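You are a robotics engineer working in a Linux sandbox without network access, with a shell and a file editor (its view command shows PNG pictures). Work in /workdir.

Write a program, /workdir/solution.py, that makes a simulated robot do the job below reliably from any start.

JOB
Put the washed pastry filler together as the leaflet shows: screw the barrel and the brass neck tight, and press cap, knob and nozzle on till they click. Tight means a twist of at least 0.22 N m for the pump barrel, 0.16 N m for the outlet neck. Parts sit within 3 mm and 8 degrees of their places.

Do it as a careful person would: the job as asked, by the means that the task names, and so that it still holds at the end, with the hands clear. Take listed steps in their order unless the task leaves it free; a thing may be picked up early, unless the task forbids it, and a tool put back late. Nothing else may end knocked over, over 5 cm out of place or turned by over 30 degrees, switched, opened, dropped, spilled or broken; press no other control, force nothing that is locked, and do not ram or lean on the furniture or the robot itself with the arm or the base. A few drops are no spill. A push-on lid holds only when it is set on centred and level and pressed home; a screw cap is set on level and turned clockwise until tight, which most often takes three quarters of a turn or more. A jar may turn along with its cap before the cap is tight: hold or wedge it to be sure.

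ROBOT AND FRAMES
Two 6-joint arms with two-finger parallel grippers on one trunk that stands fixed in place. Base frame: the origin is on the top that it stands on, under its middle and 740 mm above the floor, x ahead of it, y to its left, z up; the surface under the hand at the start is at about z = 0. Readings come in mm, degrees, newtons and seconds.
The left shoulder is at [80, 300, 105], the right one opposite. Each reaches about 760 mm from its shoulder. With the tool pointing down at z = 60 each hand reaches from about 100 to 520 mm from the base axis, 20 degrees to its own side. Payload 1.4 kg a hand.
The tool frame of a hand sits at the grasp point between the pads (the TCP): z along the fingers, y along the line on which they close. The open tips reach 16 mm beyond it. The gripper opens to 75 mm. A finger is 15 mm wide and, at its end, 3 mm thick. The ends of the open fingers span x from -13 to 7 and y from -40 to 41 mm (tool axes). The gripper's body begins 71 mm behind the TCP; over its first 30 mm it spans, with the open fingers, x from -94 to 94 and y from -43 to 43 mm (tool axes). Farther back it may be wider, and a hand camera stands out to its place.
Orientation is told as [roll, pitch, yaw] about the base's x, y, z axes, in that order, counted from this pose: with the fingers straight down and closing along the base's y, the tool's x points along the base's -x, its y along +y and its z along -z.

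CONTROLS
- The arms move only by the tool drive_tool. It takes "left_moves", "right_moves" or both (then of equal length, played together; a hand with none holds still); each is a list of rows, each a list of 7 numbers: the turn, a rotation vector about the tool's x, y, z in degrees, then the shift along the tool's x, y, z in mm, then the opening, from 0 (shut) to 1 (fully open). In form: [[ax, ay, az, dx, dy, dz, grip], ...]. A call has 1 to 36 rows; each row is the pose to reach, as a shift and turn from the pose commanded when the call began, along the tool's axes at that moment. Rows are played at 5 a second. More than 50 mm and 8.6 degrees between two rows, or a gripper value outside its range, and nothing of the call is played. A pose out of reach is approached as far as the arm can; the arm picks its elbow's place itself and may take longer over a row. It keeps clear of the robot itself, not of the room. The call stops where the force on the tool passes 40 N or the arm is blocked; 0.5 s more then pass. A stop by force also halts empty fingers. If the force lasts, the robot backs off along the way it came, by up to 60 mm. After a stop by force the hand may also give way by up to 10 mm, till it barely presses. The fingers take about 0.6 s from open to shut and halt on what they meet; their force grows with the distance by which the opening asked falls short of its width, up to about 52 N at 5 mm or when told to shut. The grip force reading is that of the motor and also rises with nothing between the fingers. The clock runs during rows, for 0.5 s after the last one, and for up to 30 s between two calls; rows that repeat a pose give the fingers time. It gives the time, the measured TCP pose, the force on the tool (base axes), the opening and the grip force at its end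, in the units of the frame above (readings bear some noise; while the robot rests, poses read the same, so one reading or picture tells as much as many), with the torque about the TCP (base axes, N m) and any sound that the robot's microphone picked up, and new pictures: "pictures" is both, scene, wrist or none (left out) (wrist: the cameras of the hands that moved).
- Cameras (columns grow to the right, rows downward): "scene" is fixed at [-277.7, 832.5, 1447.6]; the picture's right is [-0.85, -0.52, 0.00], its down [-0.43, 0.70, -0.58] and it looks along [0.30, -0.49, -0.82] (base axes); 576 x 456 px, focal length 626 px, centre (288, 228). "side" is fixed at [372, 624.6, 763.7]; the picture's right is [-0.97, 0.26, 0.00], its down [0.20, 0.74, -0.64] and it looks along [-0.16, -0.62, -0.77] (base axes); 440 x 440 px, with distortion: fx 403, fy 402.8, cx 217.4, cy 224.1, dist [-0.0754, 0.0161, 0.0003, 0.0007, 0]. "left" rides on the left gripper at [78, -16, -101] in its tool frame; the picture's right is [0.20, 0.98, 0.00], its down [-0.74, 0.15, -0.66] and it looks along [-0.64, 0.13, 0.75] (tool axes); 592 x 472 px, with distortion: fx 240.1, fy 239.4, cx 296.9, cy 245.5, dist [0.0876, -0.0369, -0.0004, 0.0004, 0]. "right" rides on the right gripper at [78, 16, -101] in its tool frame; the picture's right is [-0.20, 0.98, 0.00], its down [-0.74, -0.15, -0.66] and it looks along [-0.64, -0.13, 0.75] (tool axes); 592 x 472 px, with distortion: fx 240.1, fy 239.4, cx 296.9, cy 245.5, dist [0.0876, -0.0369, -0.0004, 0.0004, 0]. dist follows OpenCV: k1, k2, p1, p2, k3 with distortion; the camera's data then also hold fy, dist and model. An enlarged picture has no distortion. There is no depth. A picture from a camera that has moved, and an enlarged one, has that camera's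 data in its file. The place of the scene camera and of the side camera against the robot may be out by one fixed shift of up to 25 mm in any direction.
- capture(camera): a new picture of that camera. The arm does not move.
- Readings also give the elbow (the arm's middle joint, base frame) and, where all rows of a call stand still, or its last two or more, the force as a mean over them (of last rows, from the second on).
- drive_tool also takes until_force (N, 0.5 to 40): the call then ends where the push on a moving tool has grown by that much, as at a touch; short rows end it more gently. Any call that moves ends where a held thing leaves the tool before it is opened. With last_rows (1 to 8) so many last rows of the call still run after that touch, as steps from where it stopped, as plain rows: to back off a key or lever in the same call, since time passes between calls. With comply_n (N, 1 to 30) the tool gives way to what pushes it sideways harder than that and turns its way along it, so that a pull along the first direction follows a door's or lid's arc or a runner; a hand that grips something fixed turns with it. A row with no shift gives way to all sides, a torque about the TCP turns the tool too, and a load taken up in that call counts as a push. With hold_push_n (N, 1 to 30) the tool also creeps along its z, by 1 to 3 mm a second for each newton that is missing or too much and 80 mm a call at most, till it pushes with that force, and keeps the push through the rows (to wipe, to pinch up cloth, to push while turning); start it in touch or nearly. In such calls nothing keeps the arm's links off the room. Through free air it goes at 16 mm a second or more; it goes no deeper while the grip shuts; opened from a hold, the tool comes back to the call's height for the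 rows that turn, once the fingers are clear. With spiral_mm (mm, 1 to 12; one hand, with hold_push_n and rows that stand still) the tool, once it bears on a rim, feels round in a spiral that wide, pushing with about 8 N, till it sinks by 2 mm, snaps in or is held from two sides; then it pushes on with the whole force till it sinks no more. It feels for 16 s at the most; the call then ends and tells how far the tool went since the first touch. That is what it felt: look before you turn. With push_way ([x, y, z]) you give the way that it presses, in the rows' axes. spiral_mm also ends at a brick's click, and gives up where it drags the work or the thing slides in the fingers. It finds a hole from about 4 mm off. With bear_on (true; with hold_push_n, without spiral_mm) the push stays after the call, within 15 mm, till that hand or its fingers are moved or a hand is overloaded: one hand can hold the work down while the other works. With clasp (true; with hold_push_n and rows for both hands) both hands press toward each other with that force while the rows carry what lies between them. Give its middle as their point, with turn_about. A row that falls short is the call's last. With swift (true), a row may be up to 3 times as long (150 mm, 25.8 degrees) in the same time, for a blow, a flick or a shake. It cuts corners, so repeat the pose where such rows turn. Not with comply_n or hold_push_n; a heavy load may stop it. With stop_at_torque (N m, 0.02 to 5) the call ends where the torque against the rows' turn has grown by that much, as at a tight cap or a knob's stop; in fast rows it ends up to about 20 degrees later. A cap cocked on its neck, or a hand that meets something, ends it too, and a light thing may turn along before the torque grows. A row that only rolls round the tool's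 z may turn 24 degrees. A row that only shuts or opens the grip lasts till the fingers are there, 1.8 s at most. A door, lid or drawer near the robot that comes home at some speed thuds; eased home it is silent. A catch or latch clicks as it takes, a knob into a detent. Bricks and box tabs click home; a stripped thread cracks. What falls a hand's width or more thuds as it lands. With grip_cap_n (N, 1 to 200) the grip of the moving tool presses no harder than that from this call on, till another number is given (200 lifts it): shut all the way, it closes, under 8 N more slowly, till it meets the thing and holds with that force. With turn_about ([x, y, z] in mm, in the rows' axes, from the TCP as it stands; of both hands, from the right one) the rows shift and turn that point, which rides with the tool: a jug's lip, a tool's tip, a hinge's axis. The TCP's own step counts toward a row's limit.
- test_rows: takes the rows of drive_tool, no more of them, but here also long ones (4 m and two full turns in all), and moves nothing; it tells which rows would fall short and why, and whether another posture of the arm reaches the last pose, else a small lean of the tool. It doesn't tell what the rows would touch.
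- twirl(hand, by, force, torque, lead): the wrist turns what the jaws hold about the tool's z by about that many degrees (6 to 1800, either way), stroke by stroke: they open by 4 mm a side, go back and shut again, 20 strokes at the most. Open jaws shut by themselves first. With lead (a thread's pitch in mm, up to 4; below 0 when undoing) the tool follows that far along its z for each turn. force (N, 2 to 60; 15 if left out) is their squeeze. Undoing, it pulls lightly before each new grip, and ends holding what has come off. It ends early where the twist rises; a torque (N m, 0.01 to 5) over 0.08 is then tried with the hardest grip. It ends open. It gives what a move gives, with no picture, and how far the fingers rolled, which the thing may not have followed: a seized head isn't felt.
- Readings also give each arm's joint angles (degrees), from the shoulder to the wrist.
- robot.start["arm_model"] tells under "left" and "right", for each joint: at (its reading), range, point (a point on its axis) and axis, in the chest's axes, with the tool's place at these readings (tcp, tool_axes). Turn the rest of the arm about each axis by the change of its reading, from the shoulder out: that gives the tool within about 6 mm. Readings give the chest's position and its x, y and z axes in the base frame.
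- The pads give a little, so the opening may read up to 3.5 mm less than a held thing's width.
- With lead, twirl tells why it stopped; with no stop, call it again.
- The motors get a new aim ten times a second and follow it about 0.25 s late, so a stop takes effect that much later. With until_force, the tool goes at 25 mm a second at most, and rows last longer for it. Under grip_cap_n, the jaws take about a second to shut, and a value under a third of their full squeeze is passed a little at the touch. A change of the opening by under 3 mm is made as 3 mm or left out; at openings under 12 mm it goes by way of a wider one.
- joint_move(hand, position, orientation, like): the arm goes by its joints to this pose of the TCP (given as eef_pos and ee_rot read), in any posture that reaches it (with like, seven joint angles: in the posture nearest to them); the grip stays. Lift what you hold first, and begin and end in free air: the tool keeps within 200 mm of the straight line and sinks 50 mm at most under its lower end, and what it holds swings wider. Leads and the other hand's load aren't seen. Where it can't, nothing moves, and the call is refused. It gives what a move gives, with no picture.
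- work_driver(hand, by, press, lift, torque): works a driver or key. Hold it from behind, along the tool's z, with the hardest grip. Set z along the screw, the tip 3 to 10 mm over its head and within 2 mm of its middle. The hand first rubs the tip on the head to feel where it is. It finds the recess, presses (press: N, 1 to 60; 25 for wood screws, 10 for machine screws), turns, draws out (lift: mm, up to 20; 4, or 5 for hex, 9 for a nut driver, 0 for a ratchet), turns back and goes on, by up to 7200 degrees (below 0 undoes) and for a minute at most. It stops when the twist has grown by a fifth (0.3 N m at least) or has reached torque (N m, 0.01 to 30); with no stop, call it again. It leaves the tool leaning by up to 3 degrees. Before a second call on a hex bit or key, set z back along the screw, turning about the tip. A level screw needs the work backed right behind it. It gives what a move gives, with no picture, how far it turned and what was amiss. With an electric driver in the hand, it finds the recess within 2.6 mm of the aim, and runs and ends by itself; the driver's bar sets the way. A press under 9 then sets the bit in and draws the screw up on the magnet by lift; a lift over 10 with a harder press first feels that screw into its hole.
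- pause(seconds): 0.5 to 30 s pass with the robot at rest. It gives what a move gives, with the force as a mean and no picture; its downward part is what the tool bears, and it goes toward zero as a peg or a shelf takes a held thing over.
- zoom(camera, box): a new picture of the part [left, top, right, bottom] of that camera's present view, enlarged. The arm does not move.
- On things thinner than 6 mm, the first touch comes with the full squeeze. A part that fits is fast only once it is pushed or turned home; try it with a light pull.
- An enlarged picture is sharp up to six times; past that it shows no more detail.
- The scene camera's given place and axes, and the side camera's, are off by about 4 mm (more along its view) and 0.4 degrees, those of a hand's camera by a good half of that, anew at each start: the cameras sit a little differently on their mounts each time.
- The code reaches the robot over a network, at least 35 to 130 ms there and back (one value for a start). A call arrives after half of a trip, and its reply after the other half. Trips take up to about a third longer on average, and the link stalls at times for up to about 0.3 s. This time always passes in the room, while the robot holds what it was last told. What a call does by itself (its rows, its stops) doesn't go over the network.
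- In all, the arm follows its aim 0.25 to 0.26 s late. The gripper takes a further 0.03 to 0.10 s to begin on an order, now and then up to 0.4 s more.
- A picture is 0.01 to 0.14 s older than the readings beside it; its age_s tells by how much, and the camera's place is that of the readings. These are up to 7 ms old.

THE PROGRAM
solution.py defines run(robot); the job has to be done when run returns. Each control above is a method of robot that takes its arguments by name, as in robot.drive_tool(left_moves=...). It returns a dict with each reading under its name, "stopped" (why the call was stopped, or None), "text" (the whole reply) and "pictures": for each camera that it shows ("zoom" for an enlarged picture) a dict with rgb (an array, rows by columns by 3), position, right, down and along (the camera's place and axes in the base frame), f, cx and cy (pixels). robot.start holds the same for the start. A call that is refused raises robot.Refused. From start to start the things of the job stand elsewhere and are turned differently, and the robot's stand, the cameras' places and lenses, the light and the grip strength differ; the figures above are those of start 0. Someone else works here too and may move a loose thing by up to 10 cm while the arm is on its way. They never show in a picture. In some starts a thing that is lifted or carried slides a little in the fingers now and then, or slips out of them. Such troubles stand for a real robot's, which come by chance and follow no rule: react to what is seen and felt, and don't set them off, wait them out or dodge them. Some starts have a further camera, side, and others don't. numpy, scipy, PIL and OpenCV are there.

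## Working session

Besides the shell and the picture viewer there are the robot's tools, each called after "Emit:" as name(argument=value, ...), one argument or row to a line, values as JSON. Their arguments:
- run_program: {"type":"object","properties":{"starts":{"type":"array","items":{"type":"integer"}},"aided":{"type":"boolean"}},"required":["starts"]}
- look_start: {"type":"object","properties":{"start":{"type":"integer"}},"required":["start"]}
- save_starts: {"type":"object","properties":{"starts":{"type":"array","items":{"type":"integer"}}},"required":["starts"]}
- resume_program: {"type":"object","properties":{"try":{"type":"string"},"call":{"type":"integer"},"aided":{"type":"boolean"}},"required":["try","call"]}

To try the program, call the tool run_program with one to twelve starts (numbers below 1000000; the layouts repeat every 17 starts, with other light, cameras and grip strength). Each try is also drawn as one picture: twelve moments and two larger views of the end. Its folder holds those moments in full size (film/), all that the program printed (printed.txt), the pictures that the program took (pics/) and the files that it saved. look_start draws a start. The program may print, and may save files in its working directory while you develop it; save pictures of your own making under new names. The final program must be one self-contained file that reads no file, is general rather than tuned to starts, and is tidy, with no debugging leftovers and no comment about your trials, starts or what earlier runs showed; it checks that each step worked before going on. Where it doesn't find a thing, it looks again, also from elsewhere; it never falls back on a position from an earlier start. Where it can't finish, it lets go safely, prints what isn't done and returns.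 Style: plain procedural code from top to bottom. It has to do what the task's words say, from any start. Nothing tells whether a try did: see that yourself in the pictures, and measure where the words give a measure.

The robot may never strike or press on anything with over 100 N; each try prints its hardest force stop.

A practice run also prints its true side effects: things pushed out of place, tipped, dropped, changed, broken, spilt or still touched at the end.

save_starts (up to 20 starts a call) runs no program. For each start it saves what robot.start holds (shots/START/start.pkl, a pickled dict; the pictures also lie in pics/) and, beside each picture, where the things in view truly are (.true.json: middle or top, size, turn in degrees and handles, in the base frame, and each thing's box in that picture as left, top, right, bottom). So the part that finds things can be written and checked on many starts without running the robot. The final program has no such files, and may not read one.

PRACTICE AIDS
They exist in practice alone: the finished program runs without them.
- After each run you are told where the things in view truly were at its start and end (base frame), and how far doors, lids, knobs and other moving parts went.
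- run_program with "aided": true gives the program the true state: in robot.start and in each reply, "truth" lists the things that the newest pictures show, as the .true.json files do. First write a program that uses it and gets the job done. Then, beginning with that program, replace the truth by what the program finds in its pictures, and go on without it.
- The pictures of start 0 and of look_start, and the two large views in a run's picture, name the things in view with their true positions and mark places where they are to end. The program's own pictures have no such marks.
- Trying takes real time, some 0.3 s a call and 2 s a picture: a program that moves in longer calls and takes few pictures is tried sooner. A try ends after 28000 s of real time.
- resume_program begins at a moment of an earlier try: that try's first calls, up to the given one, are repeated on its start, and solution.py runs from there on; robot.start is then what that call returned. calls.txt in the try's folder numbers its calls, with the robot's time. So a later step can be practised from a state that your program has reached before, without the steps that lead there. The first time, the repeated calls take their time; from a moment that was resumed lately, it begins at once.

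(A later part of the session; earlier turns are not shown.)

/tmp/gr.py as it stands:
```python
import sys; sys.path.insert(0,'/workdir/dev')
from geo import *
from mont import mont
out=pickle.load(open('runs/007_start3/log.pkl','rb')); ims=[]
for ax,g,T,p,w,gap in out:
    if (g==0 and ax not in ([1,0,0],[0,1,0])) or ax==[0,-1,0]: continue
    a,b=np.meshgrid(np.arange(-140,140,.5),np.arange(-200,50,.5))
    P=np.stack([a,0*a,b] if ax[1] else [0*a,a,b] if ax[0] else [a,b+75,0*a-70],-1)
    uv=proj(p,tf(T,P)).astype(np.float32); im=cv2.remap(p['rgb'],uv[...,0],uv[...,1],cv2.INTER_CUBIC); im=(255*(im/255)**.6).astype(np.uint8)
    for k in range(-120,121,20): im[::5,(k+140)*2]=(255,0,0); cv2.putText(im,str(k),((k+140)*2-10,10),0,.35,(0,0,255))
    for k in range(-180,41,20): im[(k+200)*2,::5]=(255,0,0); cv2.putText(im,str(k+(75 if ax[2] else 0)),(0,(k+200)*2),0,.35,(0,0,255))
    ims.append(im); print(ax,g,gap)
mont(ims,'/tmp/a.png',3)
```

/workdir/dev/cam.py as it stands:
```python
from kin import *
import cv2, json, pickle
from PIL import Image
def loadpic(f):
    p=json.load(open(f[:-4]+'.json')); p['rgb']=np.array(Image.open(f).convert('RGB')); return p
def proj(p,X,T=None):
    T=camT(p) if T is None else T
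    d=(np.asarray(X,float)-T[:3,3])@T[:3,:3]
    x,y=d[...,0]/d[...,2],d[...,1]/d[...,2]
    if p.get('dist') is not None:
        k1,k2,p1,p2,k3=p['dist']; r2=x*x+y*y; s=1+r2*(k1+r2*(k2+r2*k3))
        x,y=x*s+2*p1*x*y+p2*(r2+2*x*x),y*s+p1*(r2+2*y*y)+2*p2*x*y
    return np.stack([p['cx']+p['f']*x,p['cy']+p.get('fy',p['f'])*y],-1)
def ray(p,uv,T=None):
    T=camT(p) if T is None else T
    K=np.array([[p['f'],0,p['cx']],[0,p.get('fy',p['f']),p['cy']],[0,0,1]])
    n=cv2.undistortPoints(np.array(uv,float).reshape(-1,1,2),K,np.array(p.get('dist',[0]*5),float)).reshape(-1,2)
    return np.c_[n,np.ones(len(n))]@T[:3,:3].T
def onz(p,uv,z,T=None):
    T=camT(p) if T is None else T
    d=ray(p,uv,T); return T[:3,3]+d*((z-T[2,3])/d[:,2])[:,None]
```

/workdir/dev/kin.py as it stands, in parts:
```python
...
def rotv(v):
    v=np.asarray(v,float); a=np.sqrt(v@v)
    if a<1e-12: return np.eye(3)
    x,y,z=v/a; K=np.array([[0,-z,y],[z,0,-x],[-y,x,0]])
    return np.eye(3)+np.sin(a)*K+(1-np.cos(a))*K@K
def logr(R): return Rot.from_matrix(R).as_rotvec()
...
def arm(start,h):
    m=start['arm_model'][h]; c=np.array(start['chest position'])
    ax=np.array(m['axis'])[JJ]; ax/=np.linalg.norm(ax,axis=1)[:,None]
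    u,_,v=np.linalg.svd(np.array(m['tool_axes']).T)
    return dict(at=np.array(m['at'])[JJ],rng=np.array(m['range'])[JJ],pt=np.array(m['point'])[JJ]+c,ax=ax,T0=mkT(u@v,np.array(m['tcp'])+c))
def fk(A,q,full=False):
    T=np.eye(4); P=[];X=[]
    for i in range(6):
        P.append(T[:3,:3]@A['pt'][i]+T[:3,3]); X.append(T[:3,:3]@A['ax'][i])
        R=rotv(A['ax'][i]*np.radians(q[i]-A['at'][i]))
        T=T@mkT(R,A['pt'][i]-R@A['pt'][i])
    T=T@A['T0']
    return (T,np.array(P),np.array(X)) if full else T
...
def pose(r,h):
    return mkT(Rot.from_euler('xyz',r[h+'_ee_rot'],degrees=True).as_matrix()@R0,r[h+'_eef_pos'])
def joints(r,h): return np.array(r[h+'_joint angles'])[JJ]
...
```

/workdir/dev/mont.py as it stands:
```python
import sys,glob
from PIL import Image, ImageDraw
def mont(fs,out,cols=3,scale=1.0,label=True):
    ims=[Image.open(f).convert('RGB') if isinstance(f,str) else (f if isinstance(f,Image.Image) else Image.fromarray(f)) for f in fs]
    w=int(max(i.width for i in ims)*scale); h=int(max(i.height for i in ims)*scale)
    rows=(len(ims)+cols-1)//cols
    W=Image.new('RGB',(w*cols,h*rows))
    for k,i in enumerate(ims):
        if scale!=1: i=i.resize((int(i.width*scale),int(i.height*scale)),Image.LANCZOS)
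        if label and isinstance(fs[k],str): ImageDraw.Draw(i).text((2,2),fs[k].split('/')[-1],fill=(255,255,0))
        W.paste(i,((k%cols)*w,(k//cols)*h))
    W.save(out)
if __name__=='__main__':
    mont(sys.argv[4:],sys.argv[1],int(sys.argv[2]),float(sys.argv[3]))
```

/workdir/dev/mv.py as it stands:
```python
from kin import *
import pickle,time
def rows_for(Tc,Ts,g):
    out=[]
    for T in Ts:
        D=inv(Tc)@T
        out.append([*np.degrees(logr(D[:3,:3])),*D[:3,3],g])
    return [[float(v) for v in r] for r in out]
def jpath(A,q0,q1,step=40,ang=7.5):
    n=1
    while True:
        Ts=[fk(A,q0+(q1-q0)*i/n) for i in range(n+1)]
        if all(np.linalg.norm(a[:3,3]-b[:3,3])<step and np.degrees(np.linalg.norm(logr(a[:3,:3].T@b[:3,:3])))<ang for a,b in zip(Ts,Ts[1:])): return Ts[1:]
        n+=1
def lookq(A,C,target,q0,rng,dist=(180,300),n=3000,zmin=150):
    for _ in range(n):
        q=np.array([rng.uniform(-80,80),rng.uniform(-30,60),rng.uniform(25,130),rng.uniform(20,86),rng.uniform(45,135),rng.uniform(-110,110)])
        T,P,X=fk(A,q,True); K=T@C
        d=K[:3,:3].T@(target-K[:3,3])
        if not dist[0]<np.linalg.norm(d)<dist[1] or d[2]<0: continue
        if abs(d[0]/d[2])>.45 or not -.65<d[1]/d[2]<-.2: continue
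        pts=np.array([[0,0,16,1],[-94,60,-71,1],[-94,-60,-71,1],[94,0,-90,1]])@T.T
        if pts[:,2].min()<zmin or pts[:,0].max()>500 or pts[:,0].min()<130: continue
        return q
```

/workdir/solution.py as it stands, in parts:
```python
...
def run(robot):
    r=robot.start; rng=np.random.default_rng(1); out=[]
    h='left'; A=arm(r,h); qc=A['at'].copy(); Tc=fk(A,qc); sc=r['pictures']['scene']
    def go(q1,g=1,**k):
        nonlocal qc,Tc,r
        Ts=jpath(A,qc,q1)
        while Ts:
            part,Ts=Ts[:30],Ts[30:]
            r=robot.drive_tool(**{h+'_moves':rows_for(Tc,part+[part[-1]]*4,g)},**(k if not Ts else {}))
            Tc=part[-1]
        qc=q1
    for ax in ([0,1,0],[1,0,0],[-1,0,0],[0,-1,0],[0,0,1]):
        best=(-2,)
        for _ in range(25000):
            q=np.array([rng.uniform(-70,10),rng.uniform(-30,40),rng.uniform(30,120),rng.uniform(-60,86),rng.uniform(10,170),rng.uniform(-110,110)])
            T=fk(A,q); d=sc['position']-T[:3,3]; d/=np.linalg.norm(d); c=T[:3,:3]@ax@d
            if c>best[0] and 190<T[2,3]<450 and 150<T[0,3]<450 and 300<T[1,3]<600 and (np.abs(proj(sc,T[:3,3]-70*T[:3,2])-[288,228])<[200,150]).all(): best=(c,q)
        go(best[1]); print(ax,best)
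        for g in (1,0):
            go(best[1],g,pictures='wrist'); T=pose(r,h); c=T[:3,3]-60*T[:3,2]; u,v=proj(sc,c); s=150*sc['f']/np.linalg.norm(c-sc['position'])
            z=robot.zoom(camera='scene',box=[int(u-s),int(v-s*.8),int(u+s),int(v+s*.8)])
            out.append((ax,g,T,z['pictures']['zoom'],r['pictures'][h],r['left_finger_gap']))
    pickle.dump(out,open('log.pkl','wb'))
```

View /workdir/start0/pics/000_side.png

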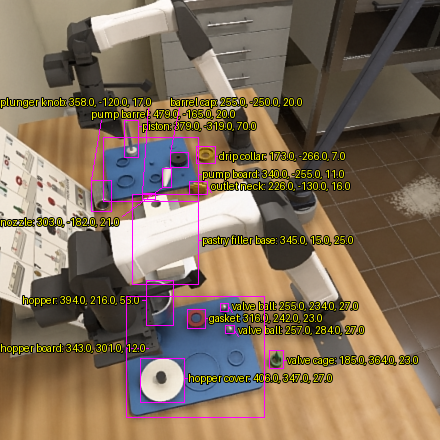

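View /workdir/start0/pics/000_left.png

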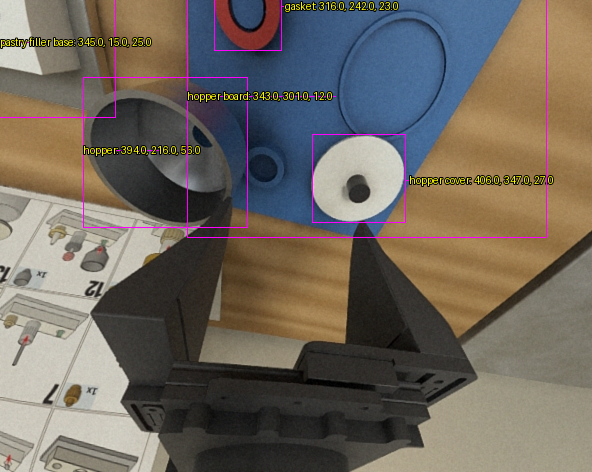

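```bash
cd /workdir; cat /tmp/em4.py; cat /tmp/em.py; python3 -c "
import json,glob
print(open(glob.glob('shots/0/pics/*scene.true.json')[0]).read()[:1500])"; nproc; free -m; python3 -V; python3 -c "import numpy,scipy,cv2;print(numpy.__version__,scipy.__version__,cv2.__version__)"; which gcc g++ cc; python3 -c "import numba" ; python3 -c "import mujoco"
```

```text
import sys; sys.path.insert(0,'/tmp')
from em3 import *
DD={(s,h):build(s,h) for s in (0,3,11) for h in ('left','right')}
for D in DD.values():
    for d in D:
        d['bt']=d['base'][:,:3]; d['br']=d['base'][:,3:5]; d['bz']=d['base'][:,2:3]; d['bxy']=d['base'][:,:2]
for keys,show in ((['off','mount','bt'],0),(['off','mount','br'],0),(['off','mount','grav','bt'],1),(['off','mount','grav','bt','br'],0),(['off','mount','grav','bt','back'],1),(['off','mount','grav','bt','gain'],0),(['off','mount','grav','bt','gs'],0),(['off','mount','grav','bt','back','gs'],0),(['off','mount','grav','bt','back','s1'],0)):
    r=[]
    for (s,h),D in DD.items():
        A=np.vstack([np.hstack([d[k] for k in keys]) for d in D]); b=np.concatenate([d['e'] for d in D])
        x=np.linalg.solve(A.T@A+.03*np.eye(A.shape[1]),A.T@b); e=b-A@x
        r.append(np.sqrt((e@e)/(len(b)-A.shape[1])))
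        if show: print('   ',s,h[0],x[:6],x[6:12],x[12:17],x[17:20],x[20:],e.reshape(-1,6).std(0) if show and 'back' in keys else '')
    print(keys,np.array(r))
import sys; sys.path.insert(0,'/workdir/dev')
from geo import *
from models import *
from mont import mont
np.set_printoptions(precision=2,suppress=True,linewidth=170)
def fitcam(p,C,items,occ,sched,pr=(15,4)):
    C0=C.copy()
    for reach,s in sched:
        A=[];R=[];W=[]
        for i,(m,T) in enumerate(items):
            P,X,uv,nr,ct=seen(p,C,m,T,items[:i]+items[i+1:]+occ)
            if len(P)<3: continue
            pos,stg=search(p,uv,nr,reach); k=(np.minimum(stg,25)*np.exp(-.5*(pos/(reach*.7))**2)).argmax(1); r=pos[np.arange(len(k)),k]
            w=np.clip(stg[np.arange(len(k)),k]/14,0,1)**2/(1+(r/s)**2)**2/s**2*np.where(ct,1,.3)
            A.append(np.array([((proj(p,X,twist(.02*np.eye(6)[k],C[:3,3])@C)-uv)*nr).sum(1)/.02 for k in range(6)]).T); R.append(r); W.append(w)
        A,R,W=map(np.concatenate,(A,R,W))
        H=A.T@(W[:,None]*A)+np.diag([1/pr[0]**2]*3+[1/(pr[1]*1.75)**2]*3)*10
        C=twist(np.linalg.solve(H,A.T@(W*R)),C[:3,3])@C
    return C,((np.abs(R)<.8)&(W>.1)).mean(),np.sqrt(np.diag(np.linalg.inv(H)))
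for s in (0,3,11):
    log=pickle.load(open(f'runs/005_start{s}/log.pkl','rb')); tr=log[0]['r']['truth']
    items=[(M[short(t['name'])],placed(t['centre'],t['yaw'])) for t in tr if short(t['name']) in('base','hopper board','pump board')]
    for t in tr:
        n=short(t['name'])
        if n in ('cover','gasket','hopper','cap','knob','collar') and t['tilt']==0: items.append((M[n],mkT(np.eye(3),np.array(t['centre'])-[0,0,HGT[n]/2])))
    out=[]
    for h in ('left','right'):
        E=[e for e in log[1:] if e['h']==h]
        S=np.array([e['r']['pictures'][h]['rgb'].max(2) for e in E]); m=(np.percentile(S,75,axis=0)<125).astype(np.uint8); m[:170]=0
        free=1-cv2.dilate(m,np.ones((9,9),np.uint8))
        for e in E:
            p=e['r']['pictures'][h]; p['free']=free; best=None
            for k in range(4):
                C=camT(p); C=twist(np.r_[0,0,0,np.random.randn(3)*2.5*(k>0)],C[:3,3])@C
                res=fitcam(p,C,items,[],[(22,12),(22,8),(14,5),(8,3),(5,1.5),(3,.7),(3,.5)])
                if best is None or res[1]>best[1]: best=res
                if best[1]>.5: break
            C,q,sd=best; out.append(dict(h=h,C=C,q=q,sd=sd,r={k:v for k,v in e['r'].items() if k!='pictures'},C0=camT(p),cmd=e['q']))
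            del p['lab']
    print(s,np.array([o['q'] for o in out]))
    pickle.dump((out,{k:v for k,v in log[0]['r'].items() if k!='pictures'},items),open(f'/tmp/em{s}.pkl','wb'))
{"time_s": 0.0, "things": [{"name": "valve ball", "centre": [255.0, 234.0, 27.0], "size": [16.0, 16.0, 16.0], "yaw": -92.0, "tilt": 0, "foot_top_z": [19.0, 35.0]}, {"name": "valve ball", "centre": [257.0, 284.0, 27.0], "size": [16.0, 16.0, 16.0], "yaw": -92.0, "tilt": 0, "foot_top_z": [19.0, 35.0], "box": [218, 312, 225, 318]}, {"name": "valve cage", "centre": [185.0, 364.0, 23.0], "size": [24.0, 24.0, 46.0], "yaw": -89.0, "tilt": 0, "foot_top_z": [0.0, 46.0], "box": [222, 348, 232, 362]}, {"name": "hopper", "centre": [394.0, 216.0, 56.0], "size": [76.0, 76.0, 88.0], "yaw": -1.0, "tilt": 0, "foot_top_z": [12.0, 100.0], "box": [178, 247, 203, 278]}, {"name": "hopper cover", "centre": [406.0, 347.0, 27.0], "size": [80.0, 80.0, 30.0], "yaw": -149.0, "tilt": 0, "foot_top_z": [12.0, 42.0], "box": [145, 293, 176, 321]}, {"name": "gasket", "centre": [316.0, 242.0, 23.0], "size": [39.0, 39.0, 5.0], "yaw": -92.0, "tilt": 0, "foot_top_z": [20.0, 25.0], "box": [205, 286, 221, 300]}, {"name": "piston", "centre": [379.0, -319.0, 70.0], "size": [29.0, 29.0, 115.0], "yaw": 170.0, "tilt": 0, "foot_top_z": [12.0, 127.0], "box": [299, 124, 308, 154]}, {"name": "drip collar", "centre": [173.0, -266.0, 7.0], "size": [54.0, 54.0, 13.0], "yaw": -135.0, "tilt": 0, "foot_top_z": [0.0, 13.0], "box": [344, 183, 362, 200]}, {"name": "pump barrel", "centre": [479.0, -165.0, 20.0], "size": [40.0, 40.0, 75.0], "yaw": 5.0, "tilt": 90, "foot_top_z": [0.0, 41.0], "box": [237, 156, 260, 182]}, {"name": "barre
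2
               total        used        free      shared  buff/cache   available
Mem:            3984         311        3569          13         323        3673
Swap:              0           0           0
Python 3.13.15
2.3.5 1.16.1 4.12.0which: no gcc in (/usr/local/sbin:/usr/local/bin:/usr/sbin:/usr/bin:/sbin:/bin)
which: no g++ in (/usr/local/sbin:/usr/local/bin:/usr/sbin:/usr/bin:/sbin:/bin)
which: no cc in (/usr/local/sbin:/usr/local/bin:/usr/sbin:/usr/bin:/sbin:/bin)
Traceback (most recent call last):
  File "<string>", line 1, in <module>
    import numba
ModuleNotFoundError: No module named 'numba'
```

```bash
cd /workdir; sed -i "s/box=\[int(u-s),int(v-s\*.8),int(u+s),int(v+s\*.8)\]/box=[max(0,int(u-s)),max(0,int(v-s*.8)),min(576,int(u+s)),min(456,int(v+s*.8))]/" solution.py; tail -4 solution.py
```

```text
            go(best[1],g,pictures='wrist'); T=pose(r,h); c=T[:3,3]-60*T[:3,2]; u,v=proj(sc,c); s=150*sc['f']/np.linalg.norm(c-sc['position'])
            z=robot.zoom(camera='scene',box=[max(0,int(u-s)),max(0,int(v-s*.8)),min(576,int(u+s)),min(456,int(v+s*.8))])
            out.append((ax,g,T,z['pictures']['zoom'],r['pictures'][h],r['left_finger_gap']))
    pickle.dump(out,open('log.pkl','wb'))
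```

Emit:
run_program(
  starts=[0],
)

```text
start 0: the program ran to its end; ended at 57 s after 25 calls; force stops 0; side effects: none; picture: runs/008_start0/film.png
truly, at the start (base frame, mm): valve ball middle [255.0, 234.0, 27.0], turned -92.0 degrees; valve ball middle [257.0, 284.0, 27.0], turned -92.0 degrees; valve cage middle [185.0, 364.0, 23.0], turned -89.0 degrees; hopper middle [394.0, 216.0, 56.0], turned -1.0 degrees; hopper cover middle [406.0, 347.0, 27.0], turned -149.0 degrees; gasket middle [316.0, 242.0, 23.0], turned -92.0 degrees; piston middle [379.0, -319.0, 70.0], turned 170.0 degrees; drip collar middle [173.0, -266.0, 7.0], turned -135.0 degrees; pump barrel middle [479.0, -165.0, 20.0], turned 5.0 degrees; barrel cap middle [255.0, -250.0, 20.0], turned 90.0 degrees; plunger knob middle [358.0, -120.0, 17.0], turned 75.0 degrees; outlet neck middle [226.0, -130.0, 16.0], turned 156.0 degrees; nozzle middle [303.0, -182.0, 21.0], turned 136.0 degrees; hopper board middle [343.0, 301.0, 12.0], turned -92.0 degrees; pump board middle [340.0, -255.0, 11.0], turned -90.0 degrees; pastry filler base middle [345.0, 15.0, 25.0], turned -90.0 degrees
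truly, at the end (base frame, mm): valve ball middle [255.0, 234.0, 27.0], turned -92.0 degrees; valve ball middle [257.0, 284.0, 27.0], turned -92.0 degrees; valve cage middle [185.0, 364.0, 23.0], turned -89.0 degrees; hopper middle [394.0, 216.0, 56.0], turned -1.0 degrees; hopper cover middle [406.0, 347.0, 27.0], turned -149.0 degrees; gasket middle [316.0, 242.0, 23.0], turned -92.0 degrees; piston middle [379.0, -319.0, 70.0], turned 170.0 degrees; drip collar middle [173.0, -266.0, 7.0], turned -135.0 degrees; pump barrel middle [479.0, -165.0, 20.0], turned 5.0 degrees; barrel cap middle [255.0, -250.0, 20.0], turned 90.0 degrees; plunger knob middle [358.0, -120.0, 17.0], turned 75.0 degrees; outlet neck middle [226.0, -130.0, 16.0], turned 156.0 degrees; nozzle middle [303.0, -182.0, 21.0], turned 136.0 degrees; pump board middle [340.0, -255.0, 11.0], turned -90.0 degrees; pastry filler base middle [345.0, 15.0, 25.0], turned -90.0 degrees; filler leaflet middle [600.0, 15.0, 133.0], turned -90.0 degrees
[0, 1, 0] (np.float64(0.9996185539980346), array([  2.11219552,  -0.26046967, 103.05675898,  83.3083314 ,
       162.1167999 ,  28.5919915 ]))
[1, 0, 0] (np.float64(0.9995544404523621), array([-22.45655597,  11.24557227,  87.59844248,  63.41021923,
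       160.48445004, -84.7565541 ]))
[-1, 0, 0] (np.float64(0.9998904479066082), array([-39.59839245, -13.48572074,  92.54728894,  83.63567998,
       156.69777804,  81.98191225]))
[0, -1, 0] (np.float64(0.8958729873081344), array([  2.2656053 , -10.42181649, 118.88276033, -58.97974538,
       168.06755112,  67.46179751]))
[0, 0, 1] (np.float64(0.5317552013795512), array([-24.96888033, -15.39170745, 117.85175412, -59.93465952,
       156.29311747, -80.93801652]))
```

```bash
cd /workdir; sed -i 's/007_start3/008_start0/' /tmp/gr.py; python3 /tmp/gr.py; ls -la /tmp/a.png
```

```text
[0, 1, 0] 1 75.0
[0, 1, 0] 0 0.0
[1, 0, 0] 1 75.0
[1, 0, 0] 0 0.0
[-1, 0, 0] 1 75.0
[0, 0, 1] 1 75.0
-rw-r--r-- 1 agent agent 1753072 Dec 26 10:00 /tmp/a.png
```

View /tmp/a.png

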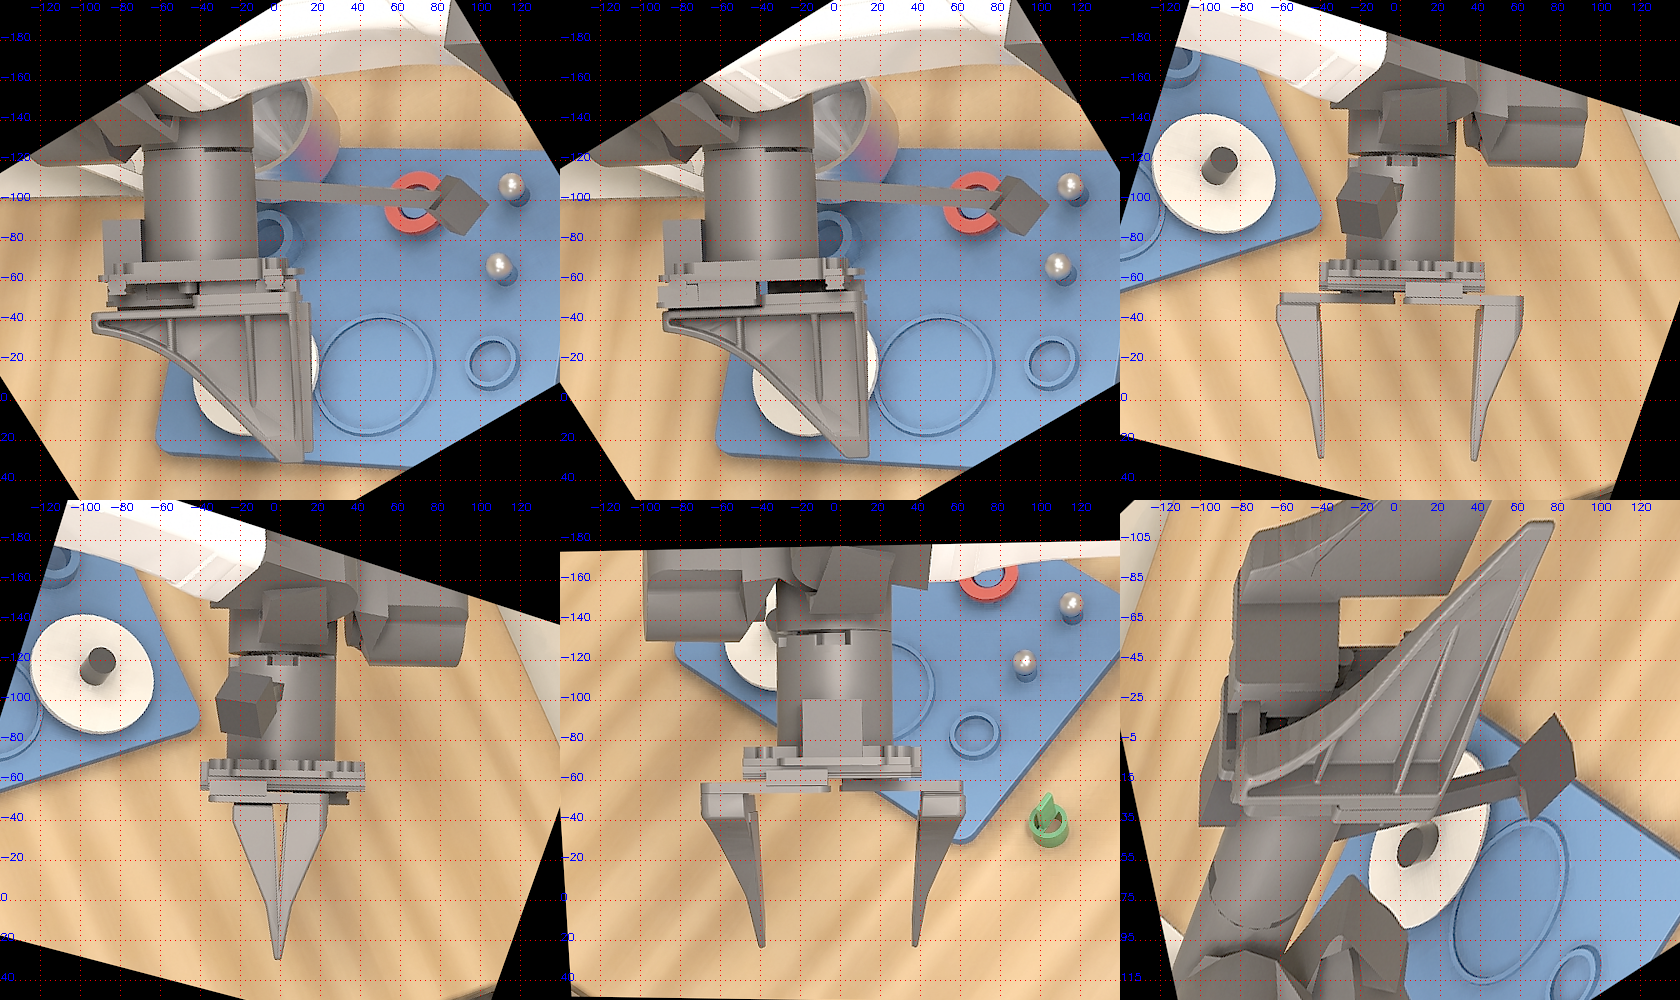

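```bash
cd /workdir
cat > /tmp/k.py <<'E'
import sys; sys.path.insert(0,'/workdir/dev')
from kin import *
import pickle,json,glob
np.set_printoptions(precision=2,suppress=True,linewidth=170)
for s in (0,1,13):
    st=pickle.load(open(f'shots/{s}/start.pkl','rb'))
    for h in ('left','right'):
        A=arm(st,h); T,P,X=fk(A,np.array([0,0,90,90,90,0.]),True)
        print(s,h,st['chest position']); 
        if s==0: print(np.c_[P,X]); print(T)
        else: print(P[[0,1,5]].ravel(),T[:3,3])
print({k:v for k,v in st.items() if k not in('pictures','arm_model','text')})
log=pickle.load(open('runs/005_start0/log.pkl','rb')); st=log[0]['r']
for h in ('left','right'):
    A=arm(st,h); E=[];Q=[]
    for e in log[1:]:
        if e['h']!=h: continue
        T=pose(e['r'],h); F=fk(A,joints(e['r'],h)); E.append(np.r_[T[:3,3]-F[:3,3],np.degrees(logr(T[:3,:3]@F[:3,:3].T))]); Q.append(joints(e['r'],h)-e['q'])
    print(np.mean(E,0),np.std(E,0)); print(np.array(Q)[:10])
for s in range(17):
    d={}
    for f in glob.glob(f'shots/{s}/pics/*.true.json'):
        for t in json.load(open(f))['things']: d[t['name']]=t
    b=d['pastry filler base']; l=d.get('filler leaflet')
    R=rotv([0,0,np.radians(b['yaw'])])
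    print(s,[(k[:6],(R.T@(np.array(d[k]['centre'])-b['centre']))[:2].round(),d[k]['yaw']-b['yaw']) for k in ('filler leaflet','hopper board','pump board') if k in d], l and l['size'], set(d)-{'x'} if s==0 else len(d))
E
python3 /tmp/k.py
```

```text
0 left [-0.0, -0.0, 105.1]
[[ 60.   300.    64.2    0.     0.    -1.  ]
 [ 80.   299.98 105.1    0.     1.     0.  ]
 [ 79.93 299.95 369.11   0.     1.     0.  ]
 [325.   300.   429.17   0.     1.     0.  ]
 [364.48 299.97 355.14   1.    -0.     0.  ]
 [324.98 300.06 319.87  -0.    -0.     1.  ]]
[[ -1.     0.     0.   280.98]
 [  0.     1.     0.   299.98]
 [ -0.     0.    -1.   188.82]
 [  0.     0.     0.     1.  ]]
0 right [-0.0, -0.0, 105.1]
[[  60.   -300.     64.2     0.      0.      1.  ]
 [  80.   -299.99  105.1     0.      1.      0.  ]
 [  80.   -299.99  369.13    0.      1.      0.  ]
 [ 324.97 -300.03  429.09    0.      1.     -0.  ]
 [ 364.48 -300.01  355.17   -1.      0.      0.  ]
 [ 325.   -300.01  319.79   -0.      0.     -1.  ]]
[[  -1.      0.     -0.    280.95]
 [   0.      1.      0.   -299.96]
 [   0.      0.     -1.    188.83]
 [   0.      0.      0.      1.  ]]
1 left [0.1, 0.1, 105.1]
[ 60.1  300.1   64.2   80.08 300.04 105.1  325.11 300.13 319.89] [281.07 300.09 188.89]
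1 right [0.1, 0.1, 105.1]
[  60.1  -299.9    64.2    80.1  -299.88  105.1   325.05 -299.9   319.8 ] [ 281.13 -299.92  188.86]
13 left [0.0, -0.1, 105.1]
[ 60.   299.9   64.2   80.   299.91 105.1  324.98 299.94 319.82] [281.02 299.91 188.82]
13 right [0.0, -0.1, 105.1]
[  60.   -300.1    64.2    80.   -300.07  105.1   324.97 -300.07  319.85] [ 280.96 -300.05  188.88]
{'stopped': None, 'time_s': 0.0, 'left_eef_pos': [308.6, 296.4, 134.4], 'left_ee_rot': [-0.6, -0.4, 0.5], 'left_force': [-1.8, -0.6, 0.1], 'left_ft_torque': [0.0, 0.0, 0.03], 'left_finger_gap': 75.0, 'left_grip_force': 0.0, 'left_joint angles': [0.3, 4.1, 0.0, 98.2, 77.3, 89.4, 0.8], 'left_elbow': [98.9, 299.9, 368.0], 'right_eef_pos': [399.6, -296.8, 130.8], 'right_ee_rot': [0.5, -0.4, -0.5], 'right_force': [-0.5, 0.2, -0.8], 'right_ft_torque': [-0.02, 0.01, 0.01], 'right_finger_gap': 75.0, 'right_grip_force': 0.1, 'right_joint angles': [0.2, 24.8, 0.0, 72.9, 81.9, 89.5, 0.7], 'right_elbow': [190.8, -300.0, 345.0], 'chest position': [0.0, -0.1, 105.1], 'chest axes': [[1.0, 0.0, 0.0], [0.0, 1.0, 0.0], [0.0, 0.0, 1.0]]}
[-0.11 -0.05 -0.13  0.    0.03 -0.01] [0.17 0.19 0.22 0.05 0.05 0.04]
[[-0.01 -0.1   0.31  0.38  0.19 -0.99]
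 [ 0.05  0.26 -0.29 -0.37  0.6  -0.92]
 [-0.03 -0.54  0.72  0.14 -0.5   0.67]
 [ 0.4  -0.08 -0.24 -0.26 -0.55  1.09]
 [ 0.08 -0.06 -0.08  0.97  0.36  0.84]
 [ 0.16 -0.16  0.03 -0.46  0.63 -0.71]
 [-0.09  0.23 -0.12  0.55  0.64 -0.98]
 [-0.34  0.03 -0.28 -0.1  -0.9   0.28]
 [ 0.16 -0.61  0.7  -0.8  -0.53  0.62]
 [ 0.12  0.46 -0.17 -0.78  0.7   0.81]]
[ 0.02 -0.01 -0.06 -0.   -0.02  0.01] [0.2  0.19 0.22 0.04 0.04 0.04]
[[-0.44  0.19 -0.01  0.4  -1.04 -0.83]
 [-0.04 -0.08  0.09 -0.68  0.62  0.61]
 [-0.01 -0.33  0.34 -0.64  0.77 -0.62]
 [-0.12  0.18  0.09  0.25 -0.48 -0.95]
 [ 0.03 -0.45  0.57  0.28 -0.58  0.71]
 [-0.08  0.19  0.24  0.49  0.62 -0.64]
 [ 0.16 -0.14  0.06 -0.48  0.89 -0.55]
 [-0.37  0.   -0.1   0.54 -0.84  0.47]
 [ 0.07 -0.3   0.25  0.33  0.83  0.79]
 [ 0.37 -0.22  0.44  0.19 -0.3  -0.51]]
0 [('hopper', array([-286.,   -2.]), -2.0), ('pump b', array([270.,  -5.]), 0.0)] None {'drip collar', 'hopper board', 'valve ball', 'outlet neck', 'pastry filler base', 'barrel cap', 'plunger knob', 'gasket', 'hopper', 'pump barrel', 'nozzle', 'pump board', 'piston', 'hopper cover', 'valve cage'}
1 [('hopper', array([-261.,   -1.]), 7.0), ('pump b', array([270.,  -5.]), 0.0)] None 15
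2 [('hopper', array([-262.,    4.]), -1.0), ('pump b', array([270.,  -5.]), 0.0)] None 15
3 [('hopper', array([-258.,    6.]), -1.0), ('pump b', array([270.,  -5.]), 0.0)] None 15
4 [('filler', array([ -7., 256.]), 2.0), ('hopper', array([-277.,  -10.]), 2.0), ('pump b', array([270.,  -5.]), 0.0)] [420.0, 193.0, 265.0] 16
5 [('filler', array([  8., 255.]), 0.0), ('hopper', array([-258.,    0.]), 10.0)] [420.0, 193.0, 265.0] 15
6 [('hopper', array([-272.,   -7.]), -5.0), ('pump b', array([270.,  -5.]), 0.0)] None 15
7 [('hopper', array([-262.,   -1.]), -12.0), ('pump b', array([266.,   5.]), -1.0)] None 15
8 [('hopper', array([-262.,   -8.]), -8.0), ('pump b', array([270.,  -5.]), 0.0)] None 15
9 [('hopper', array([-265.,   -5.]), 0.0), ('pump b', array([270.,  -5.]), 0.0)] None 15
10 [('hopper', array([-262.,    8.]), 1.0), ('pump b', array([270.,  -5.]), 0.0)] None 15
11 [('hopper', array([-265.,   -5.]), 0.0), ('pump b', array([270.,  -5.]), 0.0)] None 15
12 [('filler', array([-21., 256.]), 2.0), ('hopper', array([-265.,  -23.]), -3.0)] [420.0, 193.0, 265.0] 15
13 [('hopper', array([-265.,   -5.]), 0.0), ('pump b', array([269.,  -5.]), 0.0)] None 15
14 [('hopper', array([-271.,  -11.]), 1.0), ('pump b', array([269.,  -5.]), 0.0)] None 15
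15 [('filler', array([-17., 260.]), 2.0), ('hopper', array([-252.,   -8.]), 1.0), ('pump b', array([270.,  -5.]), 0.0)] [420.0, 193.0, 265.0] 15
16 [('filler', array([  1., 257.]), -1.0), ('pump b', array([292.,   7.]), -3.0)] [420.0, 193.0, 265.0] 15
```

```bash
cd /workdir; cat /tmp/em3.py; python3 /tmp/em4.py 2>&1 | tail -42 | cut -c1-250
```

```text
import sys; sys.path.insert(0,'/workdir/dev')
from geo import *
np.set_printoptions(precision=2,suppress=True,linewidth=190)
def build(s,h):
    out,st,_=pickle.load(open(f'/tmp/em{s}.pkl','rb')); A=arm(st,h); qp=A['at']; D=[]
    for o in out:
        if o['h']!=h: continue
        q=joints(o['r'],h); T=pose(o['r'],h); F,P,X=fk(A,q,True); C0=o['C0']; c=C0[:3,3]
        if o['q']>.5 and o['sd'].max()<1.5:
            e=np.r_[o['C'][:3,3]-c,200*logr(o['C'][:3,:3]@C0[:3,:3].T)]
            J=np.r_[np.cross(X,c-P).T,200*X.T]*np.pi/180
            tw=lambda R,p:np.c_[np.r_[R,0*R],np.r_[np.cross(R.T,c-p).T,200*R]*np.pi/180]
            ms=[(1.,(P[1]+P[2])/2),(.6,P[2]),(.8,(P[2]+P[3])/2),(.4,P[3]),(.4,P[4]),(.7,tf(F,np.array([-44,0,-90.])))]
            first=[1,1,2,2,3,5]
            g=np.array([sum(m*np.cross(p-P[j],[0,0,-9.81e-3])@X[j] for (m,p),f in zip(ms,first) if f>=j) for j in range(6)])
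            D.append(dict(e=e,off=J,mount=tw(T[:3,:3],c),base=tw(np.eye(3),P[0]),grav=(J*g)[:,1:],back=J*np.sign(o['cmd']-qp),gs=(J*np.sign(g))[:,4:],
               gain=J*np.radians(q-[0,0,90,60,90,0]),s1=np.c_[J*np.sin(np.radians(q)),J*np.cos(np.radians(q))],s2=np.c_[J*np.sin(np.radians(2*q)),J*np.cos(np.radians(2*q))],g=g,q=q))
        qp=o['cmd']
    return D
if __name__=='__main__':
  for keys in (['off'],['off','mount'],['off','mount','base'],['off','mount','grav'],['off','mount','back'],['off','mount','gain'],['off','mount','grav','gs'],['off','mount','grav','back'],['off','mount','grav','gain'],['off','mount','grav','base'],['off','mount','grav','s1']):
    r=[]
    for s in (0,3,11):
        for h in ('left','right'):
            D=build(s,h); A=np.vstack([np.hstack([d[k] for k in keys]) for d in D]); b=np.concatenate([d['e'] for d in D])
            x=np.linalg.solve(A.T@A+.02*np.eye(A.shape[1]),A.T@b); e=b-A@x
            r.append(np.sqrt((e@e)/(len(b)-A.shape[1])))
            if keys==['off','mount','grav','back']: print('   ',s,h,len(D),x)
    print(keys,np.array(r))
['off', 'mount', 'bt'] [0.98 1.14 0.76 1.06 1.02 0.78]
['off', 'mount', 'br'] [1.29 0.74 0.89 0.92 1.65 1.63]
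    0 l [-0.44 -0.04  0.02  1.05 -1.84 -0.25] [ 1.4  -0.36 -4.15  0.07  0.26 -0.04] [-0.01  0.08  0.5   1.18  0.12] [5.92 3.04 0.89] [] 
    0 r [-0.49  0.05 -3.07 -0.53 -1.33 -3.89] [-4.64 -1.66  2.53 -0.15  0.19 -0.82] [ 0.05  0.63  0.23  0.52 -0.05] [-3.02  0.87  3.32] [] 
    3 l [ 0.14 -0.59  3.04 -1.86  0.58  1.28] [-1.85 -0.3  -0.34  0.    0.4   0.01] [ 0.02 -0.4   0.86  0.9  -0.02] [-3.87 -0.12  3.36] [] 
    3 r [-0.82 -0.35  1.78 -1.23 -2.48 -1.43] [ 2.1  -0.67 -0.66  0.15  0.35  0.15] [ 0.06 -0.21  0.7   0.32 -0.03] [-3.04 -1.47  1.6 ] [] 
    11 l [-0.17 -0.57  0.83 -4.25  0.2   0.55] [-0.04 -0.31  2.67  0.32  0.25 -0.39] [ 0.04  0.06  0.95  0.98 -0.  ] [-13.72  -0.35   5.88] [] 
    11 r [-0.14 -0.31  0.85 -3.47  0.31  1.49] [ 0.72  1.31 -2.05  0.08  0.07 -0.74] [ 0.03 -0.04  0.65  0.13  0.06] [-11.87   0.12   3.14] [] 
['off', 'mount', 'grav', 'bt'] [0.96 1.12 0.69 1.02 0.97 0.76]
['off', 'mount', 'grav', 'bt', 'br'] [0.86 0.59 0.67 0.67 0.8  0.67]
    0 l [-0.47  0.16 -0.31  1.4  -1.78 -0.26] [ 1.56 -0.37 -4.08  0.11  0.27 -0.03] [-0.03  0.09  0.27  0.67  0.13] [5.66 3.05 0.25] [-0.02  0.05  0.02 -0.08 -0.11 -0.12] [1.04 0.69 0.92 0.73 0.96 0.45]
    0 r [-0.48  0.09 -3.62 -0.46 -1.19 -3.79] [-4.63 -1.65  1.97 -0.16  0.19 -0.88] [ 0.06  0.74 -0.17 -0.91 -0.01] [-3.33  0.83  3.25] [-0.02 -0.1  -0.06 -0.07 -0.26 -0.13] [0.53 0.52 1.07 1.42 0.7  0.5 ]
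    3 l [ 0.23 -0.41  2.62 -1.82  0.58  1.26] [-1.8  -0.41 -0.35  0.01  0.39 -0.1 ] [ 0.01 -0.36  0.93  0.4  -0.04] [-4.14  0.42  3.02] [-0.06  0.02  0.03  0.02 -0.12 -0.12] [0.65 0.56 0.68 0.58 0.55 0.34]
    3 r [-0.81 -0.39  1.58 -1.12 -2.47 -1.43] [ 2.08 -0.63 -0.72  0.15  0.36  0.17] [ 0.06 -0.17  0.59  0.31 -0.03] [-2.69 -1.4   1.39] [ 0.02 -0.05 -0.04 -0.06 -0.02 -0.12] [0.78 0.72 1.13 1.19 0.61 0.47]
    11 l [-0.11 -0.57  1.1  -4.    0.23  0.65] [ 0.06 -0.42  2.66  0.33  0.25 -0.39] [ 0.06 -0.07  1.03  1.15  0.01] [-13.6    0.06   4.71] [-0.02 -0.01  0.1   0.05  0.03 -0.14] [0.53 0.75 1.12 1.03 0.63 0.53]
    11 r [-0.17 -0.42  0.   -3.37  0.32  1.47] [ 0.81  1.33 -1.85  0.07  0.09 -0.73] [ 0.06  0.1   0.56 -0.21  0.01] [-12.14   0.19   3.16] [-0.   -0.09 -0.03 -0.   -0.11 -0.1 ] [0.61 0.63 0.79 0.67 0.55 0.43]
['off', 'mount', 'grav', 'bt', 'back'] [0.94 1.06 0.64 1.03 0.96 0.73]
['off', 'mount', 'grav', 'bt', 'gain'] [0.98 1.14 0.65 0.97 0.92 0.77]
['off', 'mount', 'grav', 'bt', 'gs'] [0.96 1.1  0.7  1.03 0.99 0.76]
['off', 'mount', 'grav', 'bt', 'back', 'gs'] [0.94 1.02 0.64 1.04 0.98 0.73]
['off', 'mount', 'grav', 'bt', 'back', 's1'] [0.98 0.99 0.56 0.91 0.86 0.73]
```

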